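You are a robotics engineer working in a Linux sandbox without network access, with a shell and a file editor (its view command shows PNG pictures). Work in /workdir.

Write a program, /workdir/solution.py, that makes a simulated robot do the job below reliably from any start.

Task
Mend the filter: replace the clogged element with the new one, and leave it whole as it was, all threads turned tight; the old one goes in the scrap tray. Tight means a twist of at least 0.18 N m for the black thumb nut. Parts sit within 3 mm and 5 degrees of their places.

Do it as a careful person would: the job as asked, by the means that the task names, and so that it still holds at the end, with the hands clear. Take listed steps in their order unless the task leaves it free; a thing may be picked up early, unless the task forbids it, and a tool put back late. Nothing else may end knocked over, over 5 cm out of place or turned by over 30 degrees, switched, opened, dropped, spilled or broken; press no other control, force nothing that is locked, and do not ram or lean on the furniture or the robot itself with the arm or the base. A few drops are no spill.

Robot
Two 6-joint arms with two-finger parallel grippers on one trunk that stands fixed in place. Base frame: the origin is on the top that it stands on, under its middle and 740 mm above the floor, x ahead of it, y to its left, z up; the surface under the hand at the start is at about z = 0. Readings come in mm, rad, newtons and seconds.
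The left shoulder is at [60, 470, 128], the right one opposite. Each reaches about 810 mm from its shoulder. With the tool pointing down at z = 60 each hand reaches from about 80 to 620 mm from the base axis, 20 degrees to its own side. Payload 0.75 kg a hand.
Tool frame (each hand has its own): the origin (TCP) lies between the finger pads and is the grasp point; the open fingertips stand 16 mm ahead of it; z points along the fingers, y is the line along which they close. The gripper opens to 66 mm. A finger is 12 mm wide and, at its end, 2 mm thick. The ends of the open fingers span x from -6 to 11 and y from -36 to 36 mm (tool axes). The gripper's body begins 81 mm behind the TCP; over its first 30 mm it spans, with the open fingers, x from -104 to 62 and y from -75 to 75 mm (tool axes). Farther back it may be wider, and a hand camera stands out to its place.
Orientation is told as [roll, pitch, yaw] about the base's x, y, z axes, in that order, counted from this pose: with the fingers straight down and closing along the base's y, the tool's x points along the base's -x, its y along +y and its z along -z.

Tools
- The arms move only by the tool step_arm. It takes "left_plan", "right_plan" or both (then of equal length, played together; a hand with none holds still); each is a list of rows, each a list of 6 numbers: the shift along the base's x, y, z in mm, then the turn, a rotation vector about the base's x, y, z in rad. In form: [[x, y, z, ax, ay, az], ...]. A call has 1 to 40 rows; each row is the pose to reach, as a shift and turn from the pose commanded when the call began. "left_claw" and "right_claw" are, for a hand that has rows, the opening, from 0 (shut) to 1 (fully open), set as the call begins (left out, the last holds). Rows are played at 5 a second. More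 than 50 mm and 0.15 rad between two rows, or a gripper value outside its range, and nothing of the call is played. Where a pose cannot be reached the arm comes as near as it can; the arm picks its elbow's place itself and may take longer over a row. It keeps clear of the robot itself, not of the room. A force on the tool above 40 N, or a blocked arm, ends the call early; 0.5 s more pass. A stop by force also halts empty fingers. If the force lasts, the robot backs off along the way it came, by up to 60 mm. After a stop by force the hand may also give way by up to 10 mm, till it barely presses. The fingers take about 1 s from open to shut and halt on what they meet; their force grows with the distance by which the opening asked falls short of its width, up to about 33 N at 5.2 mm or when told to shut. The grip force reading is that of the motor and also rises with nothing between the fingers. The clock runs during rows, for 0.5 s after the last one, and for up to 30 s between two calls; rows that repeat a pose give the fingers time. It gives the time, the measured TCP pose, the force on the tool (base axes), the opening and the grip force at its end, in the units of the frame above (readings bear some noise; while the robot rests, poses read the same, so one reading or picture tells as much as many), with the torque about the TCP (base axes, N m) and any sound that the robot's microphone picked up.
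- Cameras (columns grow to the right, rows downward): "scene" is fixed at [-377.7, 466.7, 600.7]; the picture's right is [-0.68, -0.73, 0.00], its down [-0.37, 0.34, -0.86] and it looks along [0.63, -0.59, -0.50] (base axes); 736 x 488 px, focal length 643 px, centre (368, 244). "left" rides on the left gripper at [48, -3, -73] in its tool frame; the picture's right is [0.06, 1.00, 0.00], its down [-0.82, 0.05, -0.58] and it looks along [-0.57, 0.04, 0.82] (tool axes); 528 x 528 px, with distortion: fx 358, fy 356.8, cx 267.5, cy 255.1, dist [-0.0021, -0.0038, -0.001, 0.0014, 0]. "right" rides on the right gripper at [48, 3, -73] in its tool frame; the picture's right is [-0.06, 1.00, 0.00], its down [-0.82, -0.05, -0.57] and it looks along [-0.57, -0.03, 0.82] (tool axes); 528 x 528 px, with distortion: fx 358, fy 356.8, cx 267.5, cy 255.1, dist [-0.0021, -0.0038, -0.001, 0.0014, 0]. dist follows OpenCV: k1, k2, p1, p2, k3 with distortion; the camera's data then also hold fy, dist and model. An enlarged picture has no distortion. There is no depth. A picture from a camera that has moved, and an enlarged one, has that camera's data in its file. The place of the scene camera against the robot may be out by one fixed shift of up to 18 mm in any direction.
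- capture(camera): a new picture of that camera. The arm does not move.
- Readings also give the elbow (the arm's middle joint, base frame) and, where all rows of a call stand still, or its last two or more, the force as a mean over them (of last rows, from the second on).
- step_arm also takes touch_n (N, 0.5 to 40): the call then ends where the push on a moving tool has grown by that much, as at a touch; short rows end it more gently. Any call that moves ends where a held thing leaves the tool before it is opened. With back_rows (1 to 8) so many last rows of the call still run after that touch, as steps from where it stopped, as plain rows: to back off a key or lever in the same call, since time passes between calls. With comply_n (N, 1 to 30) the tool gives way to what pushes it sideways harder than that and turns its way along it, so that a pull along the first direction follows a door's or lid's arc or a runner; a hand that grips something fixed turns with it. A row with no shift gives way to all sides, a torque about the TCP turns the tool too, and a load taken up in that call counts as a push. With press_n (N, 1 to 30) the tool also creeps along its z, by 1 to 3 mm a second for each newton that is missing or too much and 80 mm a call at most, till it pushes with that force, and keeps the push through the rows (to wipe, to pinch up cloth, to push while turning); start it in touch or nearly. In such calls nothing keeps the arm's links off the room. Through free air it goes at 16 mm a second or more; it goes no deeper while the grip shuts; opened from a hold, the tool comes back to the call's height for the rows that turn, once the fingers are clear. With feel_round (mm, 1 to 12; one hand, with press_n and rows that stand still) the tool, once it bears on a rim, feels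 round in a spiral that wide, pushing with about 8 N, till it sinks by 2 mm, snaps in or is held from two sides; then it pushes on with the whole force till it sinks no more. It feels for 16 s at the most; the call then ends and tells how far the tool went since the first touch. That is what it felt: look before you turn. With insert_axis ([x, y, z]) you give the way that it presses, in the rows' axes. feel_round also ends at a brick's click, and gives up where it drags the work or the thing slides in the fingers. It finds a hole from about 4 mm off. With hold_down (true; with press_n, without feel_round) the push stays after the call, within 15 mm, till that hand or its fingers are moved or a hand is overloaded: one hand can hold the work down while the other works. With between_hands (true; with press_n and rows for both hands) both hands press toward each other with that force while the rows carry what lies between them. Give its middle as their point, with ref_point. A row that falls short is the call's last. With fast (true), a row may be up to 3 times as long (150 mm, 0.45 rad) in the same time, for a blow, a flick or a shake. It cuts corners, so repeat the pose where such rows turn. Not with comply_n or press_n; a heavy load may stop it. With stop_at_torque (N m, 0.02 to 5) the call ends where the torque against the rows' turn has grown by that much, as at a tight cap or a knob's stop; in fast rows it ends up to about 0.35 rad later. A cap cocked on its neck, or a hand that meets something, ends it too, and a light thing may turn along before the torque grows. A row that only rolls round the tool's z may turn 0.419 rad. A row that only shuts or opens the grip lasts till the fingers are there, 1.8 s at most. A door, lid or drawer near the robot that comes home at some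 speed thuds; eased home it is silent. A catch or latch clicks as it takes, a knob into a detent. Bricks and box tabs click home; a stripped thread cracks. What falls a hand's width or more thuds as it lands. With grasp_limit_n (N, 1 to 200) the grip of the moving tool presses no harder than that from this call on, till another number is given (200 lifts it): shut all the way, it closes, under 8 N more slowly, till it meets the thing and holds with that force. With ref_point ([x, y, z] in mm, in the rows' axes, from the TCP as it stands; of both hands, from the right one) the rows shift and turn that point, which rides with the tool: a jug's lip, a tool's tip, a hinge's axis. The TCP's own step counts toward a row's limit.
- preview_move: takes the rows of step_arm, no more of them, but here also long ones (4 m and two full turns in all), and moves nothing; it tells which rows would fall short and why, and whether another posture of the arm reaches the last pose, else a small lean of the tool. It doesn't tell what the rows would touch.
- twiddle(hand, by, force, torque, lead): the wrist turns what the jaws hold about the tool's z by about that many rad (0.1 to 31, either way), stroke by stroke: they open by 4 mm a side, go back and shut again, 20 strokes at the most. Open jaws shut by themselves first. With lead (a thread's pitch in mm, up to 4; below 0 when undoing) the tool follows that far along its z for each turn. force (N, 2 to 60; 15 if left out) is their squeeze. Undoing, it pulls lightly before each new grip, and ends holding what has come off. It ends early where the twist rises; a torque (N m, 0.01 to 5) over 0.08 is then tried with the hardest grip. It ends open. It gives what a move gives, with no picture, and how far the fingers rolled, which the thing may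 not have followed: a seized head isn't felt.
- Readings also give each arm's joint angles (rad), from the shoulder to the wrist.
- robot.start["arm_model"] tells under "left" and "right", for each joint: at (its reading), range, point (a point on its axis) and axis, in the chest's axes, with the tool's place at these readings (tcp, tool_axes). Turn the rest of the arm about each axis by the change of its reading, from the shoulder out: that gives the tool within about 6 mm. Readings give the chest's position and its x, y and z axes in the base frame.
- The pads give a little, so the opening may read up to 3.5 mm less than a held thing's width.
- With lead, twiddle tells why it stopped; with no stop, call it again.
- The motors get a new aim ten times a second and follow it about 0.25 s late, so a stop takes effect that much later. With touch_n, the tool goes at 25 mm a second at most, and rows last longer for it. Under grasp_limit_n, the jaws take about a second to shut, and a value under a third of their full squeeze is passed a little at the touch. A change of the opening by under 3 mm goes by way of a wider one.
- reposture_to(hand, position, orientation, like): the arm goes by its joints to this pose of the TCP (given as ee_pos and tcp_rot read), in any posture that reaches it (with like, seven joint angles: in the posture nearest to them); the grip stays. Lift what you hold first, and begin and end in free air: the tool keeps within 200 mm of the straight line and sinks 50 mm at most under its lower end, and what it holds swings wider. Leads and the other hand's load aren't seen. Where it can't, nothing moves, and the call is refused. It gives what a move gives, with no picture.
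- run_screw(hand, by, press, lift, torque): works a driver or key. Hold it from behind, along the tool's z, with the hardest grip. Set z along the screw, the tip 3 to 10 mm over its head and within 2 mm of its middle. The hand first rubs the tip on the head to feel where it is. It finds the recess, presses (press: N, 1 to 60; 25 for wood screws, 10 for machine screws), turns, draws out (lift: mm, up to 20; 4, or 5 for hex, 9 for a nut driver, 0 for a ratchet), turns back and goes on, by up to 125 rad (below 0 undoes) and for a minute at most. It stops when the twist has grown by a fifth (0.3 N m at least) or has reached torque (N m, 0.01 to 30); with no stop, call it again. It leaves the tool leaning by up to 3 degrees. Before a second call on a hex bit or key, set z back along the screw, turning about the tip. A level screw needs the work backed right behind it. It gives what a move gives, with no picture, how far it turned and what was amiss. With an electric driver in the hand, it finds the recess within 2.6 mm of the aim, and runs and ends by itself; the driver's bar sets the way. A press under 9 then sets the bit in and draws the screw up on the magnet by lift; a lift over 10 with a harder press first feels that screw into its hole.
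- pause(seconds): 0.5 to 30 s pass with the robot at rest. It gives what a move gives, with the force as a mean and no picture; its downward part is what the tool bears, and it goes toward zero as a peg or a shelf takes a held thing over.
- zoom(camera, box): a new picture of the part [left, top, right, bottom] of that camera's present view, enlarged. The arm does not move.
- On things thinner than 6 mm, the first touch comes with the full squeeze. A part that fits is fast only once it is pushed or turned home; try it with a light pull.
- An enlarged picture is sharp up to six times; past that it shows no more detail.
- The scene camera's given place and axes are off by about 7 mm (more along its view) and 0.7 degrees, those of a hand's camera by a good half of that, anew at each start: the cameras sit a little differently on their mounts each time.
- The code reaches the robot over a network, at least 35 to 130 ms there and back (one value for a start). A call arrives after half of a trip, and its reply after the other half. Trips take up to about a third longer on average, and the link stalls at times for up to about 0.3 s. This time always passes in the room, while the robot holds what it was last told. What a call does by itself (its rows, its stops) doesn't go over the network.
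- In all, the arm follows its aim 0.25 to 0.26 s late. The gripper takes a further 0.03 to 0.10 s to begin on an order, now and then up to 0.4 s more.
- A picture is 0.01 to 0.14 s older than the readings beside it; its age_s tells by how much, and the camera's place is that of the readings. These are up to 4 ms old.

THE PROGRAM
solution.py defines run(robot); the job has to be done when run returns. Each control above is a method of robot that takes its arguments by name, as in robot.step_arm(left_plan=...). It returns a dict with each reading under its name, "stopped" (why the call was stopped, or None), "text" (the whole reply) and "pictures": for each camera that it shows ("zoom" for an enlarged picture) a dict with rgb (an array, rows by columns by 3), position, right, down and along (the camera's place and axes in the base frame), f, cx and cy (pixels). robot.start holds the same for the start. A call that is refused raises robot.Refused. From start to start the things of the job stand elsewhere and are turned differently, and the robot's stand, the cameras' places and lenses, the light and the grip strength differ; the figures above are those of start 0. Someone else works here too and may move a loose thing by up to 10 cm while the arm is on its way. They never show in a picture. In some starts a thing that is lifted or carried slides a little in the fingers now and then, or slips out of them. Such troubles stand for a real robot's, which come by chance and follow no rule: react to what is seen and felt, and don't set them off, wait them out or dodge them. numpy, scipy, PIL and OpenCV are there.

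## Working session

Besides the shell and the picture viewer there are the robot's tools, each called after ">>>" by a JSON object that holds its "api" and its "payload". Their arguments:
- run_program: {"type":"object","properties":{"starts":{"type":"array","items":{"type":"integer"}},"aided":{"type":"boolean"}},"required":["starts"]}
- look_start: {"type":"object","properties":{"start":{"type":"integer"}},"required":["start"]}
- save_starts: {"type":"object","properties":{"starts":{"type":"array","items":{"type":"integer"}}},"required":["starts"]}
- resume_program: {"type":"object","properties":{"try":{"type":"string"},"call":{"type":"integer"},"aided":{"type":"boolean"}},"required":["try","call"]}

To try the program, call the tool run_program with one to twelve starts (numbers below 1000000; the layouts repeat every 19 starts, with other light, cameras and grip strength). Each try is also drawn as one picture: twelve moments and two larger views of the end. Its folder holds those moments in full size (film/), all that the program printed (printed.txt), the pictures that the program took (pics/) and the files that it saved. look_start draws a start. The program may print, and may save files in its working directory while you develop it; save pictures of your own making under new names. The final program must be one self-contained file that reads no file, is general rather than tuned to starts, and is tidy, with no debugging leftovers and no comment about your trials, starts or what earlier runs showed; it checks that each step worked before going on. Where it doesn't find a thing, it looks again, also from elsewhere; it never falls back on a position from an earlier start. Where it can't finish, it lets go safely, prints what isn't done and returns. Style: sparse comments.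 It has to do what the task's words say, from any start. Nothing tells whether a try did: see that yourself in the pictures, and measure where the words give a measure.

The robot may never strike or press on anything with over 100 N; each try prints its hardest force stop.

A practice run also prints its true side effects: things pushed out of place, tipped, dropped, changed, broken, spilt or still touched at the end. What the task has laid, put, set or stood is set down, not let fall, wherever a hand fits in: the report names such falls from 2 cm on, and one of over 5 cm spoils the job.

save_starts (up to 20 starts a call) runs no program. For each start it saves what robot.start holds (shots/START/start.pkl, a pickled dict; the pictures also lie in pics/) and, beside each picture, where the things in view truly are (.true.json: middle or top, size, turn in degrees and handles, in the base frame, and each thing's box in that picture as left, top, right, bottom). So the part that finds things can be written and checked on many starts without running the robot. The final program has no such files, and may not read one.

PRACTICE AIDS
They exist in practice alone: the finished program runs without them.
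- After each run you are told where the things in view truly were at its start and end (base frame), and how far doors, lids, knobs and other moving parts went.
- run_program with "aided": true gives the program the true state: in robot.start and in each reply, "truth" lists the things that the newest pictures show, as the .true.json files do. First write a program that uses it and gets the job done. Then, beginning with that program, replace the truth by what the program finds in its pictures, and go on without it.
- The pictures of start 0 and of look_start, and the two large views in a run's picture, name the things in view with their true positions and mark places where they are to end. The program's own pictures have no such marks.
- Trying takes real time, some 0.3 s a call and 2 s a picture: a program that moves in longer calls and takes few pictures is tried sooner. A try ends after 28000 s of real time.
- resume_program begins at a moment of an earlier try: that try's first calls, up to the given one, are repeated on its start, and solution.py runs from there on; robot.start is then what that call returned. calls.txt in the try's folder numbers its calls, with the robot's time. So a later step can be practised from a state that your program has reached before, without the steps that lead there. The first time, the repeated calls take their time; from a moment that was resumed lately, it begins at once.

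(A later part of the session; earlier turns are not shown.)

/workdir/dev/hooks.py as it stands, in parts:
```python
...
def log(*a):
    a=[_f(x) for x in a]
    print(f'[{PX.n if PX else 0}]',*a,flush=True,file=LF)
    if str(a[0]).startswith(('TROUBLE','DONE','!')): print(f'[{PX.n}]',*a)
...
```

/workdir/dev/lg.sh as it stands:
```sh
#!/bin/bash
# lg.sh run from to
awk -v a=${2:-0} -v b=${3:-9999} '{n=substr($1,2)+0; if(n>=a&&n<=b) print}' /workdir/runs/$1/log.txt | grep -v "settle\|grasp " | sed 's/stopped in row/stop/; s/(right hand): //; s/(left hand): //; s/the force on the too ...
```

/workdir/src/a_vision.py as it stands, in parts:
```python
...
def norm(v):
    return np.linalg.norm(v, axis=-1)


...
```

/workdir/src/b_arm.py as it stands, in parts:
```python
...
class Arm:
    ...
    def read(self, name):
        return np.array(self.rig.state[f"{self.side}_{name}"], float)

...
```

>>> {"api": "run_program", "payload": {"starts": [31645,32746,33847,34948,36049,37150,38251,39352,40453,41554,42655,43756]}}

```text
start 31645: the program ran to its end; ended at 549 s after 310 calls; force stops 0; side effects: none; picture: runs/049_start31645/film.png
truly, at the start (base frame, mm): element middle [88.0, -216.0, 28.0], turned -130.0 degrees; clear filter bowl middle [205.0, -10.0, 80.0], turned -90.0 degrees; black thumb nut middle [205.0, -10.0, 126.0], turned -90.0 degrees; clogged element middle [205.0, -10.0, 79.0], turned -90.0 degrees; scrap tray top [92.0, 180.0, 4.0], turned -79.0 degrees; filter leaflet middle [472.0, -160.0, 133.0], turned -82.0 degrees; scrap tray middle [92.0, 180.0, 18.0], turned -79.0 degrees
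truly, at the end (base frame, mm): element middle [206.0, -9.0, 79.0], turned -130.0 degrees; clear filter bowl middle [206.0, -10.0, 80.0], turned -90.0 degrees; black thumb nut middle [205.0, -10.0, 125.0], turned -177.0 degrees; clogged element middle [94.0, 182.0, 32.0], turned -75.0 degrees; scrap tray top [92.0, 178.0, 4.0], turned -79.0 degrees; filter leaflet middle [472.0, -160.0, 133.0], turned -82.0 degrees; scrap tray middle [92.0, 178.0, 18.0], turned -79.0 degrees
The filter is mended.

start 32746: the program ran to its end; ended at 595 s after 310 calls; force stops 0; side effects: none; picture: runs/049_start32746/film.png
truly, at the start (base frame, mm): element middle [252.0, -15.0, 28.0], turned 169.0 degrees; clear filter bowl middle [205.0, -110.0, 80.0], turned -90.0 degrees; black thumb nut middle [205.0, -110.0, 126.0], turned -90.0 degrees; clogged element middle [205.0, -110.0, 79.0], turned -90.0 degrees; scrap tray top [190.0, 107.0, 4.0], turned -83.0 degrees; filter leaflet middle [447.0, -78.0, 133.0], turned -82.0 degrees; scrap tray middle [190.0, 107.0, 18.0], turned -83.0 degrees
truly, at the end (base frame, mm): element middle [206.0, -109.0, 79.0], turned 79.0 degrees; clear filter bowl middle [205.0, -111.0, 80.0], turned -91.0 degrees; black thumb nut middle [205.0, -110.0, 125.0], turned 96.0 degrees; clogged element middle [195.0, 101.0, 32.0], turned -90.0 degrees; scrap tray top [191.0, 103.0, 4.0], turned -83.0 degrees; scrap tray middle [191.0, 103.0, 18.0], turned -83.0 degrees; filter leaflet middle [447.0, -78.0, 133.0], turned -82.0 degrees
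The filter is mended.

start 33847: the program ran to its end; ended at 554 s after 307 calls; force stops 0; side effects: none; picture: runs/049_start33847/film.png
truly, at the start (base frame, mm): element middle [230.0, -185.0, 28.0], turned -32.0 degrees; clear filter bowl middle [205.0, -10.0, 80.0], turned -90.0 degrees; black thumb nut middle [205.0, -10.0, 126.0], turned -90.0 degrees; clogged element middle [205.0, -10.0, 79.0], turned -90.0 degrees; scrap tray top [274.0, 211.0, 4.0], turned -77.0 degrees; scrap tray middle [274.0, 211.0, 18.0], turned -77.0 degrees; filter leaflet middle [493.0, 46.0, 133.0], turned -90.0 degrees
truly, at the end (base frame, mm): element middle [205.0, -10.0, 79.0], turned -31.0 degrees; clear filter bowl middle [205.0, -11.0, 80.0], turned -90.0 degrees; black thumb nut middle [205.0, -10.0, 125.0], turned 95.0 degrees; clogged element middle [279.0, 207.0, 32.0], turned -90.0 degrees; scrap tray top [274.0, 212.0, 4.0], turned -77.0 degrees; scrap tray middle [274.0, 212.0, 18.0], turned -77.0 degrees; small yellow-capped cup middle [411.0, 560.0, 79.0], turned 169.0 degrees; medium yellow-capped cup middle [383.0, 625.0, 84.0], turned 95.0 degrees; filter leaflet middle [493.0, 46.0, 133.0], turned -90.0 degrees; large blue-capped cup middle [407.0, 690.0, 88.0], turned -50.0 degrees
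The filter is mended.

start 34948: the program ran to its end; ended at 543 s after 282 calls; force stops 0; side effects: none; picture: runs/049_start34948/film.png
truly, at the start (base frame, mm): element middle [129.0, -159.0, 28.0], turned 80.0 degrees; clear filter bowl middle [155.0, -60.0, 80.0], turned -90.0 degrees; black thumb nut middle [155.0, -60.0, 126.0], turned -90.0 degrees; clogged element middle [155.0, -60.0, 79.0], turned -90.0 degrees; filter leaflet middle [469.0, -97.0, 133.0], turned -106.0 degrees; scrap tray middle [116.0, 133.0, 18.0], turned -90.0 degrees
truly, at the end (base frame, mm): element middle [155.0, -61.0, 79.0], turned -9.0 degrees; clear filter bowl middle [155.0, -60.0, 80.0], turned -91.0 degrees; black thumb nut middle [155.0, -60.0, 125.0], turned -4.0 degrees; clogged element middle [121.0, 133.0, 32.0], turned -165.0 degrees; scrap tray top [116.0, 133.0, 4.0], turned -90.0 degrees; small yellow-capped cup middle [361.0, 510.0, 79.0], turned 169.0 degrees; medium yellow-capped cup middle [333.0, 575.0, 84.0], turned 95.0 degrees; large blue-capped cup middle [357.0, 640.0, 88.0], turned -50.0 degrees; filter leaflet middle [469.0, -97.0, 133.0], turned -106.0 degrees; scrap tray middle [116.0, 133.0, 18.0], turned -90.0 degrees
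The filter is mended.

start 36049: the program ran to its end; ended at 573 s after 295 calls; force stops 0; side effects: none; picture: runs/049_start36049/film.png
truly, at the start (base frame, mm): element middle [70.0, -129.0, 28.0], turned -120.0 degrees; clear filter bowl middle [105.0, -10.0, 80.0], turned -90.0 degrees; black thumb nut middle [105.0, -10.0, 126.0], turned -90.0 degrees; clogged element middle [105.0, -10.0, 79.0], turned -90.0 degrees; scrap tray top [137.0, 131.0, 4.0], turned -107.0 degrees; filter leaflet middle [458.0, -15.0, 133.0], turned -98.0 degrees; scrap tray middle [137.0, 131.0, 18.0], turned -107.0 degrees
truly, at the end (base frame, mm): element middle [105.0, -11.0, 79.0], turned 14.0 degrees; clear filter bowl middle [105.0, -11.0, 80.0], turned -90.0 degrees; black thumb nut middle [105.0, -10.0, 125.0], turned 79.0 degrees; clogged element middle [138.0, 132.0, 32.0], turned -120.0 degrees; scrap tray top [137.0, 131.0, 4.0], turned -107.0 degrees; small yellow-capped cup middle [311.0, 560.0, 79.0], turned 169.0 degrees; medium yellow-capped cup middle [283.0, 625.0, 84.0], turned 95.0 degrees; scrap tray middle [137.0, 131.0, 18.0], turned -107.0 degrees; large blue-capped cup middle [307.0, 690.0, 88.0], turned -50.0 degrees; filter leaflet middle [458.0, -15.0, 133.0], turned -98.0 degrees
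The filter is mended.

start 37150: the program ran to its end; ended at 567 s after 314 calls; force stops 0; side effects: none; picture: runs/049_start37150/film.png
truly, at the start (base frame, mm): element middle [150.0, -251.0, 28.0], turned -115.0 degrees; clear filter bowl middle [155.0, -110.0, 80.0], turned -90.0 degrees; black thumb nut middle [155.0, -110.0, 126.0], turned -90.0 degrees; clogged element middle [155.0, -110.0, 79.0], turned -90.0 degrees; scrap tray top [295.0, 54.0, 4.0], turned -119.0 degrees; medium yellow-capped cup middle [333.0, 525.0, 84.0], turned 95.0 degrees; small yellow-capped cup middle [361.0, 460.0, 79.0], turned 169.0 degrees; large blue-capped cup middle [357.0, 590.0, 88.0], turned -50.0 degrees; filter leaflet middle [469.0, -272.0, 133.0], turned -89.0 degrees; large yellow-capped cup middle [329.0, 660.0, 88.0], turned -53.0 degrees; medium yellow-capped cup middle [359.0, 725.0, 84.0], turned 58.0 degrees
truly, at the end (base frame, mm): element middle [155.0, -111.0, 79.0], turned -115.0 degrees; clear filter bowl middle [155.0, -110.0, 80.0], turned -132.0 degrees; black thumb nut middle [155.0, -110.0, 125.0], turned 86.0 degrees; clogged element middle [292.0, 52.0, 32.0], turned -61.0 degrees; scrap tray top [297.0, 51.0, 4.0], turned -119.0 degrees; small yellow-capped cup middle [361.0, 460.0, 79.0], turned 169.0 degrees; medium yellow-capped cup middle [333.0, 525.0, 84.0], turned 95.0 degrees; filter leaflet middle [469.0, -272.0, 133.0], turned -89.0 degrees; large blue-capped cup middle [357.0, 590.0, 88.0], turned -50.0 degrees; large yellow-capped cup middle [329.0, 660.0, 88.0], turned -53.0 degrees; scrap tray middle [297.0, 51.0, 18.0], turned -119.0 degrees; medium yellow-capped cup middle [359.0,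 725.0, 84.0], turned 58.0 degrees
The filter is mended.

start 38251: the program ran to its end; ended at 568 s after 305 calls; force stops 0; side effects: none; picture: runs/049_start38251/film.png
truly, at the start (base frame, mm): element middle [78.0, -103.0, 28.0], turned 148.0 degrees; clear filter bowl middle [155.0, -10.0, 80.0], turned -90.0 degrees; black thumb nut middle [155.0, -10.0, 126.0], turned -90.0 degrees; clogged element middle [155.0, -10.0, 79.0], turned -90.0 degrees; scrap tray top [223.0, 170.0, 4.0], turned -81.0 degrees; filter leaflet middle [374.0, -148.0, 133.0], turned -91.0 degrees; scrap tray middle [223.0, 170.0, 18.0], turned -81.0 degrees
truly, at the end (base frame, mm): element middle [155.0, -11.0, 79.0], turned -78.0 degrees; clear filter bowl middle [155.0, -10.0, 80.0], turned -90.0 degrees; black thumb nut middle [155.0, -10.0, 125.0], turned 86.0 degrees; clogged element middle [224.0, 173.0, 32.0], turned -75.0 degrees; scrap tray top [223.0, 168.0, 4.0], turned -81.0 degrees; filter leaflet middle [374.0, -148.0, 133.0], turned -91.0 degrees; scrap tray middle [223.0, 168.0, 18.0], turned -81.0 degrees
The filter is mended.

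start 39352: the program ran to its end; ended at 546 s after 296 calls; force stops 0; side effects: none; picture: runs/049_start39352/film.png
truly, at the start (base frame, mm): element middle [267.0, -247.0, 28.0], turned 132.0 degrees; clear filter bowl middle [255.0, -110.0, 80.0], turned -90.0 degrees; black thumb nut middle [255.0, -110.0, 126.0], turned -90.0 degrees; clogged element middle [255.0, -110.0, 79.0], turned -90.0 degrees; scrap tray top [173.0, 78.0, 4.0], turned -73.0 degrees; medium yellow-capped cup middle [433.0, 525.0, 84.0], turned 95.0 degrees; small yellow-capped cup middle [461.0, 460.0, 79.0], turned 169.0 degrees; large blue-capped cup middle [457.0, 590.0, 88.0], turned -50.0 degrees; large yellow-capped cup middle [429.0, 660.0, 88.0], turned -53.0 degrees; medium yellow-capped cup middle [459.0, 725.0, 84.0], turned 58.0 degrees; filter leaflet middle [542.0, -168.0, 133.0], turned -83.0 degrees
truly, at the end (base frame, mm): element middle [256.0, -111.0, 79.0], turned 131.0 degrees; clear filter bowl middle [255.0, -111.0, 80.0], turned -90.0 degrees; black thumb nut middle [255.0, -110.0, 125.0], turned 44.0 degrees; clogged element middle [172.0, 70.0, 32.0], turned -105.0 degrees; scrap tray top [173.0, 75.0, 4.0], turned -73.0 degrees; filter leaflet middle [542.0, -168.0, 133.0], turned -83.0 degrees; scrap tray middle [173.0, 75.0, 18.0], turned -73.0 degrees
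[204] ! slid bowl [-0.7 -0.2 6.7] [-1.3 -0.2]
The filter is mended.

start 40453: the program ran to its end; ended at 575 s after 316 calls; force stops 0; side effects: none; picture: runs/049_start40453/film.png
truly, at the start (base frame, mm): element middle [302.0, 32.0, 28.0], turned 51.0 degrees; clear filter bowl middle [255.0, -60.0, 80.0], turned -90.0 degrees; black thumb nut middle [255.0, -60.0, 126.0], turned -90.0 degrees; clogged element middle [255.0, -60.0, 79.0], turned -90.0 degrees; scrap tray top [254.0, 190.0, 4.0], turned -75.0 degrees; scrap tray middle [254.0, 190.0, 18.0], turned -75.0 degrees; filter leaflet middle [565.0, -43.0, 133.0], turned -71.0 degrees
truly, at the end (base frame, mm): element middle [255.0, -59.0, 79.0], turned -8.0 degrees; clear filter bowl middle [255.0, -61.0, 80.0], turned -90.0 degrees; black thumb nut middle [255.0, -60.0, 125.0], turned 140.0 degrees; clogged element middle [250.0, 183.0, 32.0], turned -76.0 degrees; scrap tray top [255.0, 189.0, 4.0], turned -75.0 degrees; scrap tray middle [255.0, 189.0, 18.0], turned -75.0 degrees
The filter is mended.

start 41554: the program ran to its end; ended at 588 s after 314 calls; force stops 0; side effects: none; picture: runs/049_start41554/film.png
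truly, at the start (base frame, mm): element middle [192.0, -146.0, 28.0], turned -69.0 degrees; clear filter bowl middle [155.0, -10.0, 80.0], turned -90.0 degrees; black thumb nut middle [155.0, -10.0, 126.0], turned -90.0 degrees; clogged element middle [155.0, -10.0, 79.0], turned -90.0 degrees; filter leaflet middle [410.0, -22.0, 133.0], turned -85.0 degrees; scrap tray middle [84.0, 151.0, 18.0], turned -99.0 degrees
truly, at the end (base frame, mm): element middle [156.0, -9.0, 79.0], turned -69.0 degrees; clear filter bowl middle [155.0, -10.0, 80.0], turned -90.0 degrees; black thumb nut middle [155.0, -10.0, 125.0], turned 42.0 degrees; clogged element middle [92.0, 152.0, 32.0], turned -120.0 degrees; scrap tray top [84.0, 149.0, 4.0], turned -99.0 degrees; small yellow-capped cup middle [361.0, 560.0, 79.0], turned 169.0 degrees; medium yellow-capped cup middle [333.0, 625.0, 84.0], turned 95.0 degrees; scrap tray middle [84.0, 149.0, 18.0], turned -99.0 degrees; large blue-capped cup middle [357.0, 690.0, 88.0], turned -50.0 degrees; filter leaflet middle [410.0, -22.0, 133.0], turned -85.0 degrees
[222] ! trouble the thumb nut is no longer in its place
Looking again: the thumb nut is no longer in its place.
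The filter is mended.

start 42655: the program ran to its end; ended at 555 s after 299 calls; force stops 0; side effects: none; picture: runs/049_start42655/film.png
truly, at the start (base frame, mm): element middle [258.0, -204.0, 28.0], turned 82.0 degrees; clear filter bowl middle [205.0, -10.0, 80.0], turned -90.0 degrees; black thumb nut middle [205.0, -10.0, 126.0], turned -90.0 degrees; clogged element middle [205.0, -10.0, 79.0], turned -90.0 degrees; scrap tray top [161.0, 153.0, 4.0], turned -62.0 degrees; filter leaflet middle [457.0, -102.0, 133.0], turned -79.0 degrees; scrap tray middle [161.0, 153.0, 18.0], turned -62.0 degrees
truly, at the end (base frame, mm): element middle [204.0, -10.0, 79.0], turned 93.0 degrees; clear filter bowl middle [205.0, -10.0, 80.0], turned -90.0 degrees; black thumb nut middle [205.0, -10.0, 125.0], turned 83.0 degrees; clogged element middle [167.0, 152.0, 32.0], turned -75.0 degrees; scrap tray top [161.0, 152.0, 4.0], turned -62.0 degrees; small yellow-capped cup middle [411.0, 560.0, 79.0], turned 169.0 degrees; scrap tray middle [161.0, 152.0, 18.0], turned -62.0 degrees; medium yellow-capped cup middle [383.0, 625.0, 84.0], turned 95.0 degrees; filter leaflet middle [457.0, -102.0, 133.0], turned -79.0 degrees
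The filter is mended.

start 43756: the program ran to its end; ended at 561 s after 283 calls; force stops 0; side effects: none; picture: runs/049_start43756/film.png
truly, at the start (base frame, mm): element middle [266.0, -139.0, 28.0], turned -18.0 degrees; clear filter bowl middle [205.0, -10.0, 80.0], turned -90.0 degrees; black thumb nut middle [205.0, -10.0, 126.0], turned -90.0 degrees; clogged element middle [205.0, -10.0, 79.0], turned -90.0 degrees; scrap tray top [90.0, 162.0, 4.0], turned -58.0 degrees; filter leaflet middle [530.0, 27.0, 133.0], turned -100.0 degrees; scrap tray middle [90.0, 162.0, 18.0], turned -58.0 degrees
truly, at the end (base frame, mm): element middle [204.0, -9.0, 79.0], turned -19.0 degrees; clear filter bowl middle [205.0, -9.0, 80.0], turned -29.0 degrees; black thumb nut middle [205.0, -10.0, 125.0], turned 164.0 degrees; clogged element middle [94.0, 160.0, 32.0], turned -90.0 degrees; scrap tray top [90.0, 160.0, 4.0], turned -58.0 degrees; small yellow-capped cup middle [411.0, 560.0, 79.0], turned 169.0 degrees; medium yellow-capped cup middle [383.0, 625.0, 84.0], turned 95.0 degrees; scrap tray middle [90.0, 160.0, 18.0], turned -58.0 degrees; large blue-capped cup middle [407.0, 690.0, 88.0], turned -50.0 degrees
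[187] ! trouble the bowl is no longer in its place
Looking again: the bowl is no longer in its place.
[205] ! slid bowl [-0.1 -0.2 11.2] [-0.1 -0.4]
The filter is mended.
```

>>> {"api": "run_program", "payload": {"starts": [44857,45958,47059,48160,49261,50362,51463,52564,53665,54766,55867,56968]}}

```text
start 44857: the program ran to its end; ended at 580 s after 317 calls; force stops 0; side effects: none; picture: runs/050_start44857/film.png
truly, at the start (base frame, mm): element middle [169.0, -256.0, 28.0], turned 32.0 degrees; clear filter bowl middle [205.0, -10.0, 80.0], turned -90.0 degrees; black thumb nut middle [205.0, -10.0, 126.0], turned -90.0 degrees; clogged element middle [205.0, -10.0, 79.0], turned -90.0 degrees; scrap tray top [103.0, 213.0, 4.0], turned -87.0 degrees; filter leaflet middle [492.0, 58.0, 133.0], turned -97.0 degrees; scrap tray middle [103.0, 213.0, 18.0], turned -87.0 degrees
truly, at the end (base frame, mm): element middle [205.0, -9.0, 79.0], turned 31.0 degrees; clear filter bowl middle [205.0, -9.0, 80.0], turned -141.0 degrees; black thumb nut middle [205.0, -10.0, 125.0], turned 103.0 degrees; clogged element middle [108.0, 212.0, 32.0], turned -105.0 degrees; scrap tray top [103.0, 212.0, 4.0], turned -87.0 degrees; small yellow-capped cup middle [411.0, 560.0, 79.0], turned 169.0 degrees; scrap tray middle [103.0, 212.0, 18.0], turned -87.0 degrees; medium yellow-capped cup middle [383.0, 625.0, 84.0], turned 95.0 degrees; filter leaflet middle [492.0, 58.0, 133.0], turned -97.0 degrees; large blue-capped cup middle [407.0, 690.0, 88.0], turned -50.0 degrees
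The filter is mended.

start 45958: the program ran to its end; ended at 553 s after 292 calls; force stops 0; side effects: none; picture: runs/050_start45958/film.png
truly, at the start (base frame, mm): element middle [316.0, -290.0, 28.0], turned -47.0 degrees; clear filter bowl middle [255.0, -10.0, 80.0], turned -90.0 degrees; black thumb nut middle [255.0, -10.0, 126.0], turned -90.0 degrees; clogged element middle [255.0, -10.0, 79.0], turned -90.0 degrees; scrap tray top [274.0, 223.0, 4.0], turned -121.0 degrees; filter leaflet middle [505.0, 67.0, 133.0], turned -88.0 degrees; scrap tray middle [274.0, 223.0, 18.0], turned -121.0 degrees
truly, at the end (base frame, mm): element middle [255.0, -9.0, 79.0], turned -46.0 degrees; clear filter bowl middle [255.0, -11.0, 80.0], turned -90.0 degrees; black thumb nut middle [255.0, -10.0, 125.0], turned -161.0 degrees; clogged element middle [279.0, 223.0, 32.0], turned -90.0 degrees; scrap tray top [273.0, 223.0, 4.0], turned -121.0 degrees; scrap tray middle [273.0, 223.0, 18.0], turned -121.0 degrees; small yellow-capped cup middle [461.0, 560.0, 79.0], turned 169.0 degrees; medium yellow-capped cup middle [433.0, 625.0, 84.0], turned 95.0 degrees; filter leaflet middle [505.0, 67.0, 133.0], turned -88.0 degrees; large blue-capped cup middle [457.0, 690.0, 88.0], turned -50.0 degrees
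The filter is mended.

start 47059: the program ran to its end; ended at 585 s after 302 calls; force stops 0; side effects: none; picture: runs/050_start47059/film.png
truly, at the start (base frame, mm): element middle [163.0, -119.0, 28.0], turned -72.0 degrees; clear filter bowl middle [255.0, -60.0, 80.0], turned -90.0 degrees; black thumb nut middle [255.0, -60.0, 126.0], turned -90.0 degrees; clogged element middle [255.0, -60.0, 79.0], turned -90.0 degrees; scrap tray top [230.0, 159.0, 4.0], turned -78.0 degrees; scrap tray middle [230.0, 159.0, 18.0], turned -78.0 degrees; filter leaflet middle [551.0, -98.0, 133.0], turned -72.0 degrees
truly, at the end (base frame, mm): element middle [255.0, -61.0, 79.0], turned 61.0 degrees; clear filter bowl middle [255.0, -61.0, 80.0], turned -90.0 degrees; black thumb nut middle [255.0, -60.0, 125.0], turned 76.0 degrees; clogged element middle [232.0, 151.0, 32.0], turned -90.0 degrees; scrap tray top [232.0, 156.0, 4.0], turned -78.0 degrees; scrap tray middle [232.0, 156.0, 18.0], turned -78.0 degrees; filter leaflet middle [551.0, -98.0, 133.0], turned -72.0 degrees
The filter is mended.

start 48160: the program ran to its end; ended at 519 s after 277 calls; force stops 0; side effects: none; picture: runs/050_start48160/film.png
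truly, at the start (base frame, mm): element middle [176.0, -206.0, 28.0], turned 66.0 degrees; clear filter bowl middle [155.0, -10.0, 80.0], turned -90.0 degrees; black thumb nut middle [155.0, -10.0, 126.0], turned -90.0 degrees; clogged element middle [155.0, -10.0, 79.0], turned -90.0 degrees; scrap tray top [100.0, 205.0, 4.0], turned -106.0 degrees; filter leaflet middle [448.0, -87.0, 133.0], turned -71.0 degrees; scrap tray middle [100.0, 205.0, 18.0], turned -106.0 degrees
truly, at the end (base frame, mm): element middle [155.0, -9.0, 79.0], turned 65.0 degrees; clear filter bowl middle [155.0, -11.0, 80.0], turned -90.0 degrees; black thumb nut middle [155.0, -10.0, 125.0], turned 122.0 degrees; clogged element middle [99.0, 201.0, 32.0], turned -97.0 degrees; scrap tray top [100.0, 203.0, 4.0], turned -106.0 degrees; scrap tray middle [100.0, 203.0, 18.0], turned -106.0 degrees; filter leaflet middle [448.0, -87.0, 133.0], turned -71.0 degrees
[104] ! slid bowl [-0.5 -0.2 14.8] [-1.1 -0.0]
[190] ! slid bowl [-0.9 -0.3 18.1] [-1.3 -0.3]
The filter is mended.

start 49261: the program ran to its end; ended at 562 s after 303 calls; force stops 0; side effects: none; picture: runs/050_start49261/film.png
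truly, at the start (base frame, mm): element middle [224.0, -284.0, 28.0], turned -67.0 degrees; clear filter bowl middle [205.0, -60.0, 80.0], turned -90.0 degrees; black thumb nut middle [205.0, -60.0, 126.0], turned -90.0 degrees; clogged element middle [205.0, -60.0, 79.0], turned -90.0 degrees; scrap tray top [222.0, 147.0, 4.0], turned -85.0 degrees; small yellow-capped cup middle [411.0, 510.0, 79.0], turned 169.0 degrees; medium yellow-capped cup middle [383.0, 575.0, 84.0], turned 95.0 degrees; large blue-capped cup middle [407.0, 640.0, 88.0], turned -50.0 degrees; filter leaflet middle [476.0, -199.0, 133.0], turned -89.0 degrees; large yellow-capped cup middle [379.0, 710.0, 88.0], turned -53.0 degrees; medium yellow-capped cup middle [409.0, 775.0, 84.0], turned 58.0 degrees
truly, at the end (base frame, mm): element middle [204.0, -61.0, 79.0], turned -61.0 degrees; clear filter bowl middle [205.0, -61.0, 80.0], turned -90.0 degrees; black thumb nut middle [205.0, -60.0, 125.0], turned 93.0 degrees; clogged element middle [226.0, 141.0, 32.0], turned -87.0 degrees; small yellow-capped cup middle [411.0, 510.0, 79.0], turned 169.0 degrees; filter leaflet middle [476.0, -199.0, 133.0], turned -89.0 degrees; medium yellow-capped cup middle [383.0, 575.0, 84.0], turned 95.0 degrees; scrap tray middle [223.0, 144.0, 18.0], turned -85.0 degrees; large blue-capped cup middle [407.0, 640.0, 88.0], turned -50.0 degrees; large yellow-capped cup middle [379.0, 710.0, 88.0], turned -53.0 degrees
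[119] ! slid bowl [0.4 -0.2 4.9] [0.6 -0.2]
The filter is mended.

start 50362: the program ran to its end; ended at 555 s after 306 calls; force stops 0; side effects: none; picture: runs/050_start50362/film.png
truly, at the start (base frame, mm): element middle [258.0, -220.0, 28.0], turned -116.0 degrees; clear filter bowl middle [205.0, -10.0, 80.0], turned -90.0 degrees; black thumb nut middle [205.0, -10.0, 126.0], turned -90.0 degrees; clogged element middle [205.0, -10.0, 79.0], turned -90.0 degrees; scrap tray top [239.0, 205.0, 4.0], turned -109.0 degrees; scrap tray middle [239.0, 205.0, 18.0], turned -109.0 degrees; filter leaflet middle [532.0, 33.0, 133.0], turned -99.0 degrees
truly, at the end (base frame, mm): element middle [205.0, -11.0, 79.0], turned -147.0 degrees; clear filter bowl middle [205.0, -11.0, 80.0], turned -134.0 degrees; black thumb nut middle [205.0, -10.0, 125.0], turned 45.0 degrees; clogged element middle [246.0, 202.0, 32.0], turned -59.0 degrees; scrap tray top [239.0, 205.0, 4.0], turned -109.0 degrees; scrap tray middle [239.0, 205.0, 18.0], turned -109.0 degrees; filter leaflet middle [532.0, 33.0, 133.0], turned -99.0 degrees
[90] ! slid thumb nut [2.6 -0.2 6.0] [-0.7 -0.0]
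The filter is mended.

start 51463: the program ran to its end; ended at 548 s after 298 calls; force stops 0; side effects: none; picture: runs/050_start51463/film.png
truly, at the start (base frame, mm): element middle [190.0, -194.0, 28.0], turned -127.0 degrees; clear filter bowl middle [255.0, -110.0, 80.0], turned -90.0 degrees; black thumb nut middle [255.0, -110.0, 126.0], turned -90.0 degrees; clogged element middle [255.0, -110.0, 79.0], turned -90.0 degrees; scrap tray top [290.0, 87.0, 4.0], turned -69.0 degrees; medium yellow-capped cup middle [433.0, 525.0, 84.0], turned 95.0 degrees; small yellow-capped cup middle [461.0, 460.0, 79.0], turned 169.0 degrees; large blue-capped cup middle [457.0, 590.0, 88.0], turned -50.0 degrees; large yellow-capped cup middle [429.0, 660.0, 88.0], turned -53.0 degrees; medium yellow-capped cup middle [459.0, 725.0, 84.0], turned 58.0 degrees; filter leaflet middle [585.0, -146.0, 133.0], turned -106.0 degrees; scrap tray middle [290.0, 87.0, 18.0], turned -69.0 degrees
truly, at the end (base frame, mm): element middle [255.0, -111.0, 79.0], turned -146.0 degrees; clear filter bowl middle [255.0, -111.0, 80.0], turned -90.0 degrees; black thumb nut middle [255.0, -110.0, 125.0], turned 81.0 degrees; clogged element middle [297.0, 86.0, 32.0], turned -43.0 degrees; scrap tray top [293.0, 84.0, 4.0], turned -69.0 degrees; small yellow-capped cup middle [461.0, 460.0, 79.0], turned 169.0 degrees; medium yellow-capped cup middle [433.0, 525.0, 84.0], turned 95.0 degrees; large blue-capped cup middle [457.0, 590.0, 88.0], turned -50.0 degrees; scrap tray middle [293.0, 84.0, 18.0], turned -69.0 degrees; large yellow-capped cup middle [429.0, 660.0, 88.0], turned -53.0 degrees; filter leaflet middle [585.0, -146.0, 133.0], turned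 -106.0 degrees
[107] ! slid bowl [-1.0 0.0 11.1] [-2.2 0.5]
[141] ! slid clogged element [7.9 0.2 19.5] [-17.6 -0.1]
[158] ! trouble the new element is no longer in its place
Looking again: the new element is no longer in its place.
[164] ! searching new element 
The filter is mended.

start 52564: the program ran to its end; ended at 587 s after 322 calls; force stops 0; side effects: none; picture: runs/050_start52564/film.png
truly, at the start (base frame, mm): element middle [88.0, -216.0, 28.0], turned -130.0 degrees; clear filter bowl middle [205.0, -10.0, 80.0], turned -90.0 degrees; black thumb nut middle [205.0, -10.0, 126.0], turned -90.0 degrees; clogged element middle [205.0, -10.0, 79.0], turned -90.0 degrees; scrap tray top [92.0, 180.0, 4.0], turned -79.0 degrees; filter leaflet middle [472.0, -160.0, 133.0], turned -82.0 degrees; scrap tray middle [92.0, 180.0, 18.0], turned -79.0 degrees
truly, at the end (base frame, mm): element middle [205.0, -9.0, 79.0], turned -154.0 degrees; clear filter bowl middle [205.0, -9.0, 80.0], turned -75.0 degrees; black thumb nut middle [205.0, -10.0, 125.0], turned 110.0 degrees; clogged element middle [97.0, 179.0, 32.0], turned -90.0 degrees; scrap tray top [92.0, 178.0, 4.0], turned -79.0 degrees; filter leaflet middle [472.0, -160.0, 133.0], turned -82.0 degrees; scrap tray middle [92.0, 178.0, 18.0], turned -79.0 degrees
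The filter is mended.

start 53665: the program ran to its end; ended at 582 s after 305 calls; force stops 0; side effects: none; picture: runs/050_start53665/film.png
truly, at the start (base frame, mm): element middle [252.0, -15.0, 28.0], turned 169.0 degrees; clear filter bowl middle [205.0, -110.0, 80.0], turned -90.0 degrees; black thumb nut middle [205.0, -110.0, 126.0], turned -90.0 degrees; clogged element middle [205.0, -110.0, 79.0], turned -90.0 degrees; scrap tray top [190.0, 107.0, 4.0], turned -83.0 degrees; filter leaflet middle [447.0, -78.0, 133.0], turned -82.0 degrees; scrap tray middle [190.0, 107.0, 18.0], turned -83.0 degrees
truly, at the end (base frame, mm): element middle [206.0, -111.0, 79.0], turned 79.0 degrees; clear filter bowl middle [205.0, -110.0, 80.0], turned -90.0 degrees; black thumb nut middle [205.0, -110.0, 125.0], turned 101.0 degrees; clogged element middle [196.0, 108.0, 32.0], turned -16.0 degrees; scrap tray top [192.0, 105.0, 4.0], turned -83.0 degrees; scrap tray middle [192.0, 105.0, 18.0], turned -83.0 degrees; filter leaflet middle [447.0, -78.0, 133.0], turned -82.0 degrees
The filter is mended.

start 54766: the program ran to its end; ended at 578 s after 317 calls; force stops 0; side effects: none; picture: runs/050_start54766/film.png
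truly, at the start (base frame, mm): element middle [230.0, -185.0, 28.0], turned -32.0 degrees; clear filter bowl middle [205.0, -10.0, 80.0], turned -90.0 degrees; black thumb nut middle [205.0, -10.0, 126.0], turned -90.0 degrees; clogged element middle [205.0, -10.0, 79.0], turned -90.0 degrees; scrap tray top [274.0, 211.0, 4.0], turned -77.0 degrees; scrap tray middle [274.0, 211.0, 18.0], turned -77.0 degrees; filter leaflet middle [493.0, 46.0, 133.0], turned -90.0 degrees
truly, at the end (base frame, mm): element middle [205.0, -11.0, 79.0], turned -31.0 degrees; clear filter bowl middle [205.0, -11.0, 80.0], turned -90.0 degrees; black thumb nut middle [205.0, -10.0, 125.0], turned 67.0 degrees; clogged element middle [277.0, 209.0, 32.0], turned -89.0 degrees; scrap tray top [274.0, 211.0, 4.0], turned -77.0 degrees; scrap tray middle [274.0, 211.0, 18.0], turned -77.0 degrees; filter leaflet middle [493.0, 46.0, 133.0], turned -90.0 degrees
[232] ! trouble the thumb nut is no longer in its place
Looking again: the thumb nut is no longer in its place.
The filter is mended.

start 55867: the program ran to its end; ended at 525 s after 288 calls; force stops 0; side effects: none; picture: runs/050_start55867/film.png
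truly, at the start (base frame, mm): element middle [129.0, -159.0, 28.0], turned 80.0 degrees; clear filter bowl middle [155.0, -60.0, 80.0], turned -90.0 degrees; black thumb nut middle [155.0, -60.0, 126.0], turned -90.0 degrees; clogged element middle [155.0, -60.0, 79.0], turned -90.0 degrees; filter leaflet middle [469.0, -97.0, 133.0], turned -106.0 degrees; scrap tray middle [116.0, 133.0, 18.0], turned -90.0 degrees
truly, at the end (base frame, mm): element middle [155.0, -61.0, 79.0], turned -9.0 degrees; clear filter bowl middle [155.0, -61.0, 80.0], turned -90.0 degrees; black thumb nut middle [155.0, -60.0, 125.0], turned 90.0 degrees; clogged element middle [122.0, 134.0, 32.0], turned -105.0 degrees; scrap tray top [116.0, 130.0, 4.0], turned -91.0 degrees; small yellow-capped cup middle [361.0, 510.0, 79.0], turned 169.0 degrees; medium yellow-capped cup middle [333.0, 575.0, 84.0], turned 95.0 degrees; large blue-capped cup middle [357.0, 640.0, 88.0], turned -50.0 degrees; filter leaflet middle [469.0, -97.0, 133.0], turned -106.0 degrees; scrap tray middle [116.0, 130.0, 18.0], turned -91.0 degrees
The filter is mended.

start 56968: the program ran to its end; ended at 614 s after 336 calls; force stops 0; side effects: none; picture: runs/050_start56968/film.png
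truly, at the start (base frame, mm): element middle [70.0, -129.0, 28.0], turned -120.0 degrees; clear filter bowl middle [105.0, -10.0, 80.0], turned -90.0 degrees; black thumb nut middle [105.0, -10.0, 126.0], turned -90.0 degrees; clogged element middle [105.0, -10.0, 79.0], turned -90.0 degrees; scrap tray top [137.0, 131.0, 4.0], turned -107.0 degrees; filter leaflet middle [458.0, -15.0, 133.0], turned -98.0 degrees; scrap tray middle [137.0, 131.0, 18.0], turned -107.0 degrees
truly, at the end (base frame, mm): element middle [105.0, -11.0, 79.0], turned 15.0 degrees; clear filter bowl middle [105.0, -11.0, 80.0], turned -74.0 degrees; black thumb nut middle [105.0, -10.0, 125.0], turned 93.0 degrees; clogged element middle [141.0, 131.0, 32.0], turned -105.0 degrees; scrap tray top [137.0, 131.0, 4.0], turned -107.0 degrees; small yellow-capped cup middle [311.0, 560.0, 79.0], turned 169.0 degrees; medium yellow-capped cup middle [283.0, 625.0, 84.0], turned 95.0 degrees; scrap tray middle [137.0, 131.0, 18.0], turned -107.0 degrees; filter leaflet middle [458.0, -15.0, 133.0], turned -98.0 degrees
[104] ! trouble the fingers did not get round the bowl
Looking again: the fingers did not get round the bowl.
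[111] ! trouble the bowl is no longer in its place
Looking again: the bowl is no longer in its place.
[119] ! trouble the bowl is no longer in its place
Looking again: the bowl is no longer in its place.
[138] ! slid bowl [4.4 -0.3 -3.4] [10.2 -0.4]
[275] ! thread missed
The filter is mended.
```

```bash
cd /workdir; dev/lg.sh 050_start56968 92 140 | grep -v spot; dev/lg.sh 050_start56968 262 290 | grep -v spot | cut -c1-150; cat dev/sh.py
```

```text
[95] spy thumb nut [188.1 -109.0 19.1] 0.83 0.70 0.00 
[95] === stage take the thumb nut off
[95] rotation [2.5 -11.5] 0.00
[97] filter 4 [0.4 0.0 0.1] [0.0 -0.0 -0.0] 0.06
[98] pinpoint bowl [0.3 -0.6 115.6] 0.78 
[98] rotation [2.5 -11.5] 0.00
[100] pinpoint bowl [-0.0 -0.4 115.3] 0.68 
[103] pinpoint bowl [-3.0 0.2 118.9] 0.58 
[104] ! trouble the fingers did not get round the bowl
[106] rotation [2.5 -11.5] 0.00
[108] filter 4 [-0.1 -0.1 0.1] [0.0 0.0 -0.1] 0.06
[109] pinpoint bowl [0.5 -0.6 114.9] 0.85 
[109] rotation [2.5 -11.5] 0.00
[111] pinpoint bowl [0.7 0.1 113.9] 0.59 
[111] ! trouble the bowl is no longer in its place
[113] rotation [-27.5 -11.5] 0.00
[116] filter 4 [0.8 0.2 0.6] [0.0 -0.1 -0.0] 0.02
[117] pinpoint bowl [-0.2 -0.0 115.6] 0.83 
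[117] rotation [-27.5 -11.5] 0.00
[119] pinpoint bowl [3.0 -1.1 113.6] 0.58 
[119] ! trouble the bowl is no longer in its place
[121] rotation [32.5 -11.5] 2.00
[124] filter 4 [-1.8 -0.5 -0.9] [-0.1 0.3 0.0] 0.23
[125] pinpoint bowl [0.7 -0.8 115.4] 0.85 
[125] rotation [32.5 -11.5] 2.00
[127] pinpoint bowl [0.9 -0.5 115.8] 0.84 
[130] pinpoint bowl [4.4 2.1 111.2] 0.73 
[134] rotation [47.5 -11.6] 0.00
[138] load bowl [11.8 -0.3 -21.0] [10.2 -0.4] 0.69 
[138] ! slid bowl [4.4 -0.3 -3.4] [10.2 -0.4]
[140] >> step_arm {'touch_n': 8} -> stop 9 touch
[265] load thumb nut [0.6 0.0 -0.9] [-0.8 0.3] 0.79 
[266] filter 4 [-0.5 -1.1 -0.5] [-0.2 0.1 -0.2] 0.05
[270] aimed [-0.2 -0.2 127.2] tilt [-0.3 -1.0] q5 -2.60 F [-0.1 2.0 1.5] 0.12 -0.08 -0.03 28.8 t 457.10
[271] >> step_arm {'touch_n': 10} -> stop 5 touch
[272] touched 124.3 [-0.6 -3.2 142.4] tilt [-0.3 -1.2] q5 -2.60 F [-1.0 -4.5 -2.4] 0.17 0.04 0.01 28.8 t 459.30
[274] turned [-0.8 -2.4 142.3] tilt [-0.2 -0.8] q5 2.60 F [-0.5 2.2 0.7] 0.07 0.06 -0.02 28.8 t 463.50
[275] pulled [-0.7 -3.2 145.5] tilt [-0.2 -1.1] q5 2.61 F [-0.2 -0.3 -5.2] 0.17 0.00 -0.03 28.8 t 464.60
[275] ! thread missed
[279] load thumb nut [0.5 -0.0 -0.7] [-0.3 0.1] 0.81 
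[280] filter 3 [0.1 0.2 0.3] [0.0 -0.0 0.0] 0.02
[286] aimed [-0.2 -0.2 130.0] tilt [-0.1 -0.7] q5 -2.60 F [0.0 -5.5 -1.1] -0.16 0.06 -0.03 28.8 t 479.00
[287] >> step_arm {'touch_n': 10} -> stop 8 touch
[288] touched 122.9 [-0.3 0.2 141.2] tilt [-0.1 -0.3] q5 -2.60 F [-0.9 -7.6 -3.5] 0.23 0.00 -0.03 28.6 t 481.90
[290] turned [0.1 0.7 140.6] tilt [0.1 -0.1] q5 2.59 F [0.9 -2.5 -2.7] 0.04 0.06 0.05 28.1 t 486.20
exec(open('/workdir/dev/ana2.py').read())
def V(k): d=k['view']; return View(d['picture'],d['position'],d['axes'],d['hand'])
def views(run,name=None): return [k for t,k in load(run) if t=='view' and (name is None or k['name']==name)]
PARTS={p.name:p for p in(NUT,BOWL,OLD_ELEMENT,NEW_ELEMENT)}
def plain(k,size=400): return label(cv2.resize((255*(k['view']['picture']['rgb']/255.)**.7).astype(np.uint8),(size,size),interpolation=cv2.INTER_AREA),f"{k['n']} {k['name']} {k.get('part','')}")
if __name__=='__main__':
    ks=[k for k in views(sys.argv[1]) if len(sys.argv)<3 or k['name'] in sys.argv[2:] or str(k['n']) in sys.argv[2:]]
    save([plain(k,380) for k in ks],min(4,len(ks)))
```

```bash
cd /workdir && python3 dev/sh.py 050_start56968 98 100 103 111 119 127 130 138
```

```text
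(no output)
```

View /workdir/pics/m.png

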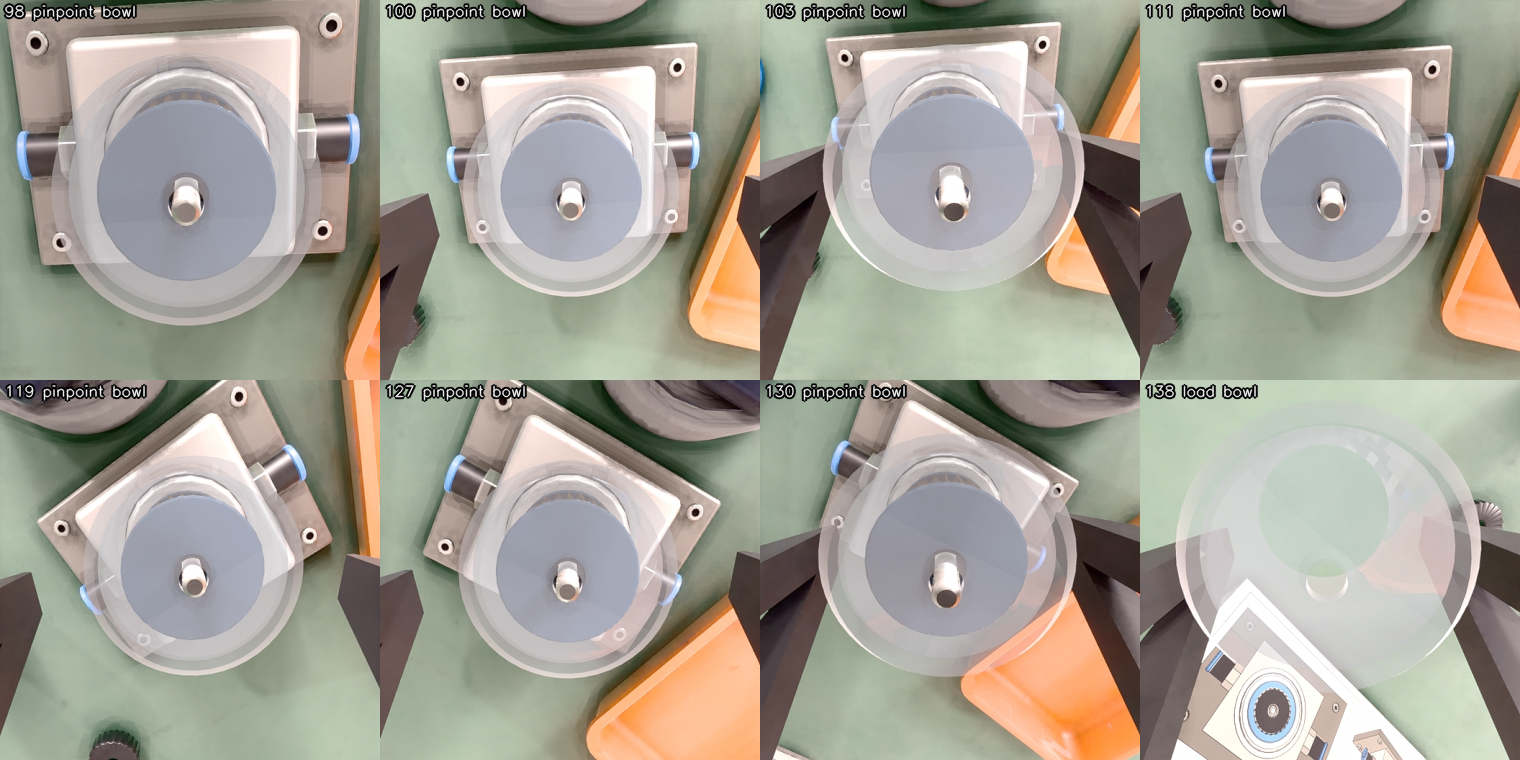

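```bash
cd /workdir && cat > dev/t82.py <<'EOF'
import glob,re,numpy as np
np.set_printoptions(suppress=True,linewidth=200,precision=2)
for name,stop in(('bowl','take the bowl off'),('clogged element','put the clogged')):
    rows=[]
    for f in sorted(glob.glob('runs/0[345][0-9]_start*/log.txt')):
        if int(f[5:8]) not in(37,46,47,48,49,50): continue
        t=open(f).read().split('=== stage '+stop)[0]
        m=re.findall(r'pinpoint '+name+r' \[([^\]]*)\] ([0-9.]+)',t)
        m=[np.r_[np.array(a.split(),float),float(b)] for a,b in m]
        m=[x for x in m if x[2]>90]
        if len(m)>=3: rows.append((f[5:-8],np.array(m[:3])))
    A=np.array([r for _,r in rows]); print(name,len(A))
    for i in range(3):
        d=A[:,i,:3]-(A[:,0,:3] if i else 0)
        print(i,'mean',d.mean(0),'sd',d.std(0),'max',abs(d-(d.mean(0) if i==0 else 0)).max(0),'share',np.percentile(A[:,i,3],[0,5,50]))
    d=np.linalg.norm(A[:,2,:3]-A[:,0,:3],axis=1)
    for j in np.argsort(-d)[:6]: print('  ',rows[j][0],A[j].tolist())
EOF
python3 dev/t82.py
```

```text
bowl 72
0 mean [  0.    -0.18 115.68] sd [0.26 0.27 0.19] max [1.   0.92 0.72] share [0.66 0.71 0.76]
1 mean [0.08 0.12 0.17] sd [0.36 0.49 0.43] max [1.6 1.2 1.2] share [0.61 0.63 0.71]
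2 mean [-0.05  0.14  0.5 ] sd [0.83 0.9  0.59] max [3.3 2.5 3.3] share [0.58 0.74 0.79]
   050_start56968 [[0.3, -0.6, 115.6, 0.78], [-0.0, -0.4, 115.3, 0.68], [-3.0, 0.2, 118.9, 0.58]]
   047_start8524 [[-0.4, 0.0, 115.8, 0.78], [1.2, 1.1, 115.8, 0.72], [2.3, 2.0, 115.4, 0.79]]
   037_start202 [[1.0, -0.3, 115.7, 0.78], [1.6, 0.7, 115.8, 0.76], [3.2, 2.0, 115.4, 0.81]]
   050_start50362 [[0.7, -0.2, 115.6, 0.8], [1.7, 0.9, 115.9, 0.73], [2.5, 2.3, 115.4, 0.81]]
   048_start29443 [[0.2, 0.1, 115.7, 0.77], [0.4, 1.1, 116.6, 0.71], [1.7, 1.8, 115.3, 0.77]]
   047_start10726 [[0.1, -0.2, 115.4, 0.76], [-0.4, -0.7, 116.0, 0.76], [-1.0, -1.6, 116.7, 0.79]]
clogged element 72
0 mean [ -0.12   0.34 107.31] sd [0.19 0.67 0.56] max [0.72 5.16 4.11] share [0.8  0.81 0.84]
1 mean [ 0.44  0.15 -0.1 ] sd [1.59 1.64 1.56] max [6.1 4.2 4. ] share [0.78 0.79 0.83]
2 mean [ 0.47  0.15 -0.28] sd [1.7  1.41 1.66] max [6.1 3.7 4.5] share [0.79 0.84 0.88]
   047_start16231 [[-0.8, -0.2, 107.2, 0.89], [2.6, 3.9, 103.4, 0.9], [3.5, 3.5, 103.3, 0.87]]
   037_start211 [[-0.2, 0.2, 107.2, 0.92], [5.9, 1.9, 107.6, 0.88], [5.9, 2.9, 107.4, 0.91]]
   048_start16231 [[-0.2, 0.1, 107.3, 0.9], [2.4, 3.9, 103.3, 0.9], [2.9, 3.3, 102.8, 0.88]]
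   049_start37150 [[-0.0, 0.1, 107.2, 0.89], [2.4, 4.3, 103.2, 0.82], [3.0, 3.4, 103.3, 0.88]]
   046_start214 [[-0.2, 0.1, 107.2, 0.88], [2.5, 4.1, 103.4, 0.84], [2.8, 3.6, 103.5, 0.88]]
   047_start19534 [[0.6, 0.3, 107.1, 0.91], [5.8, 2.1, 107.7, 0.83], [5.8, 2.9, 107.7, 0.92]]
```

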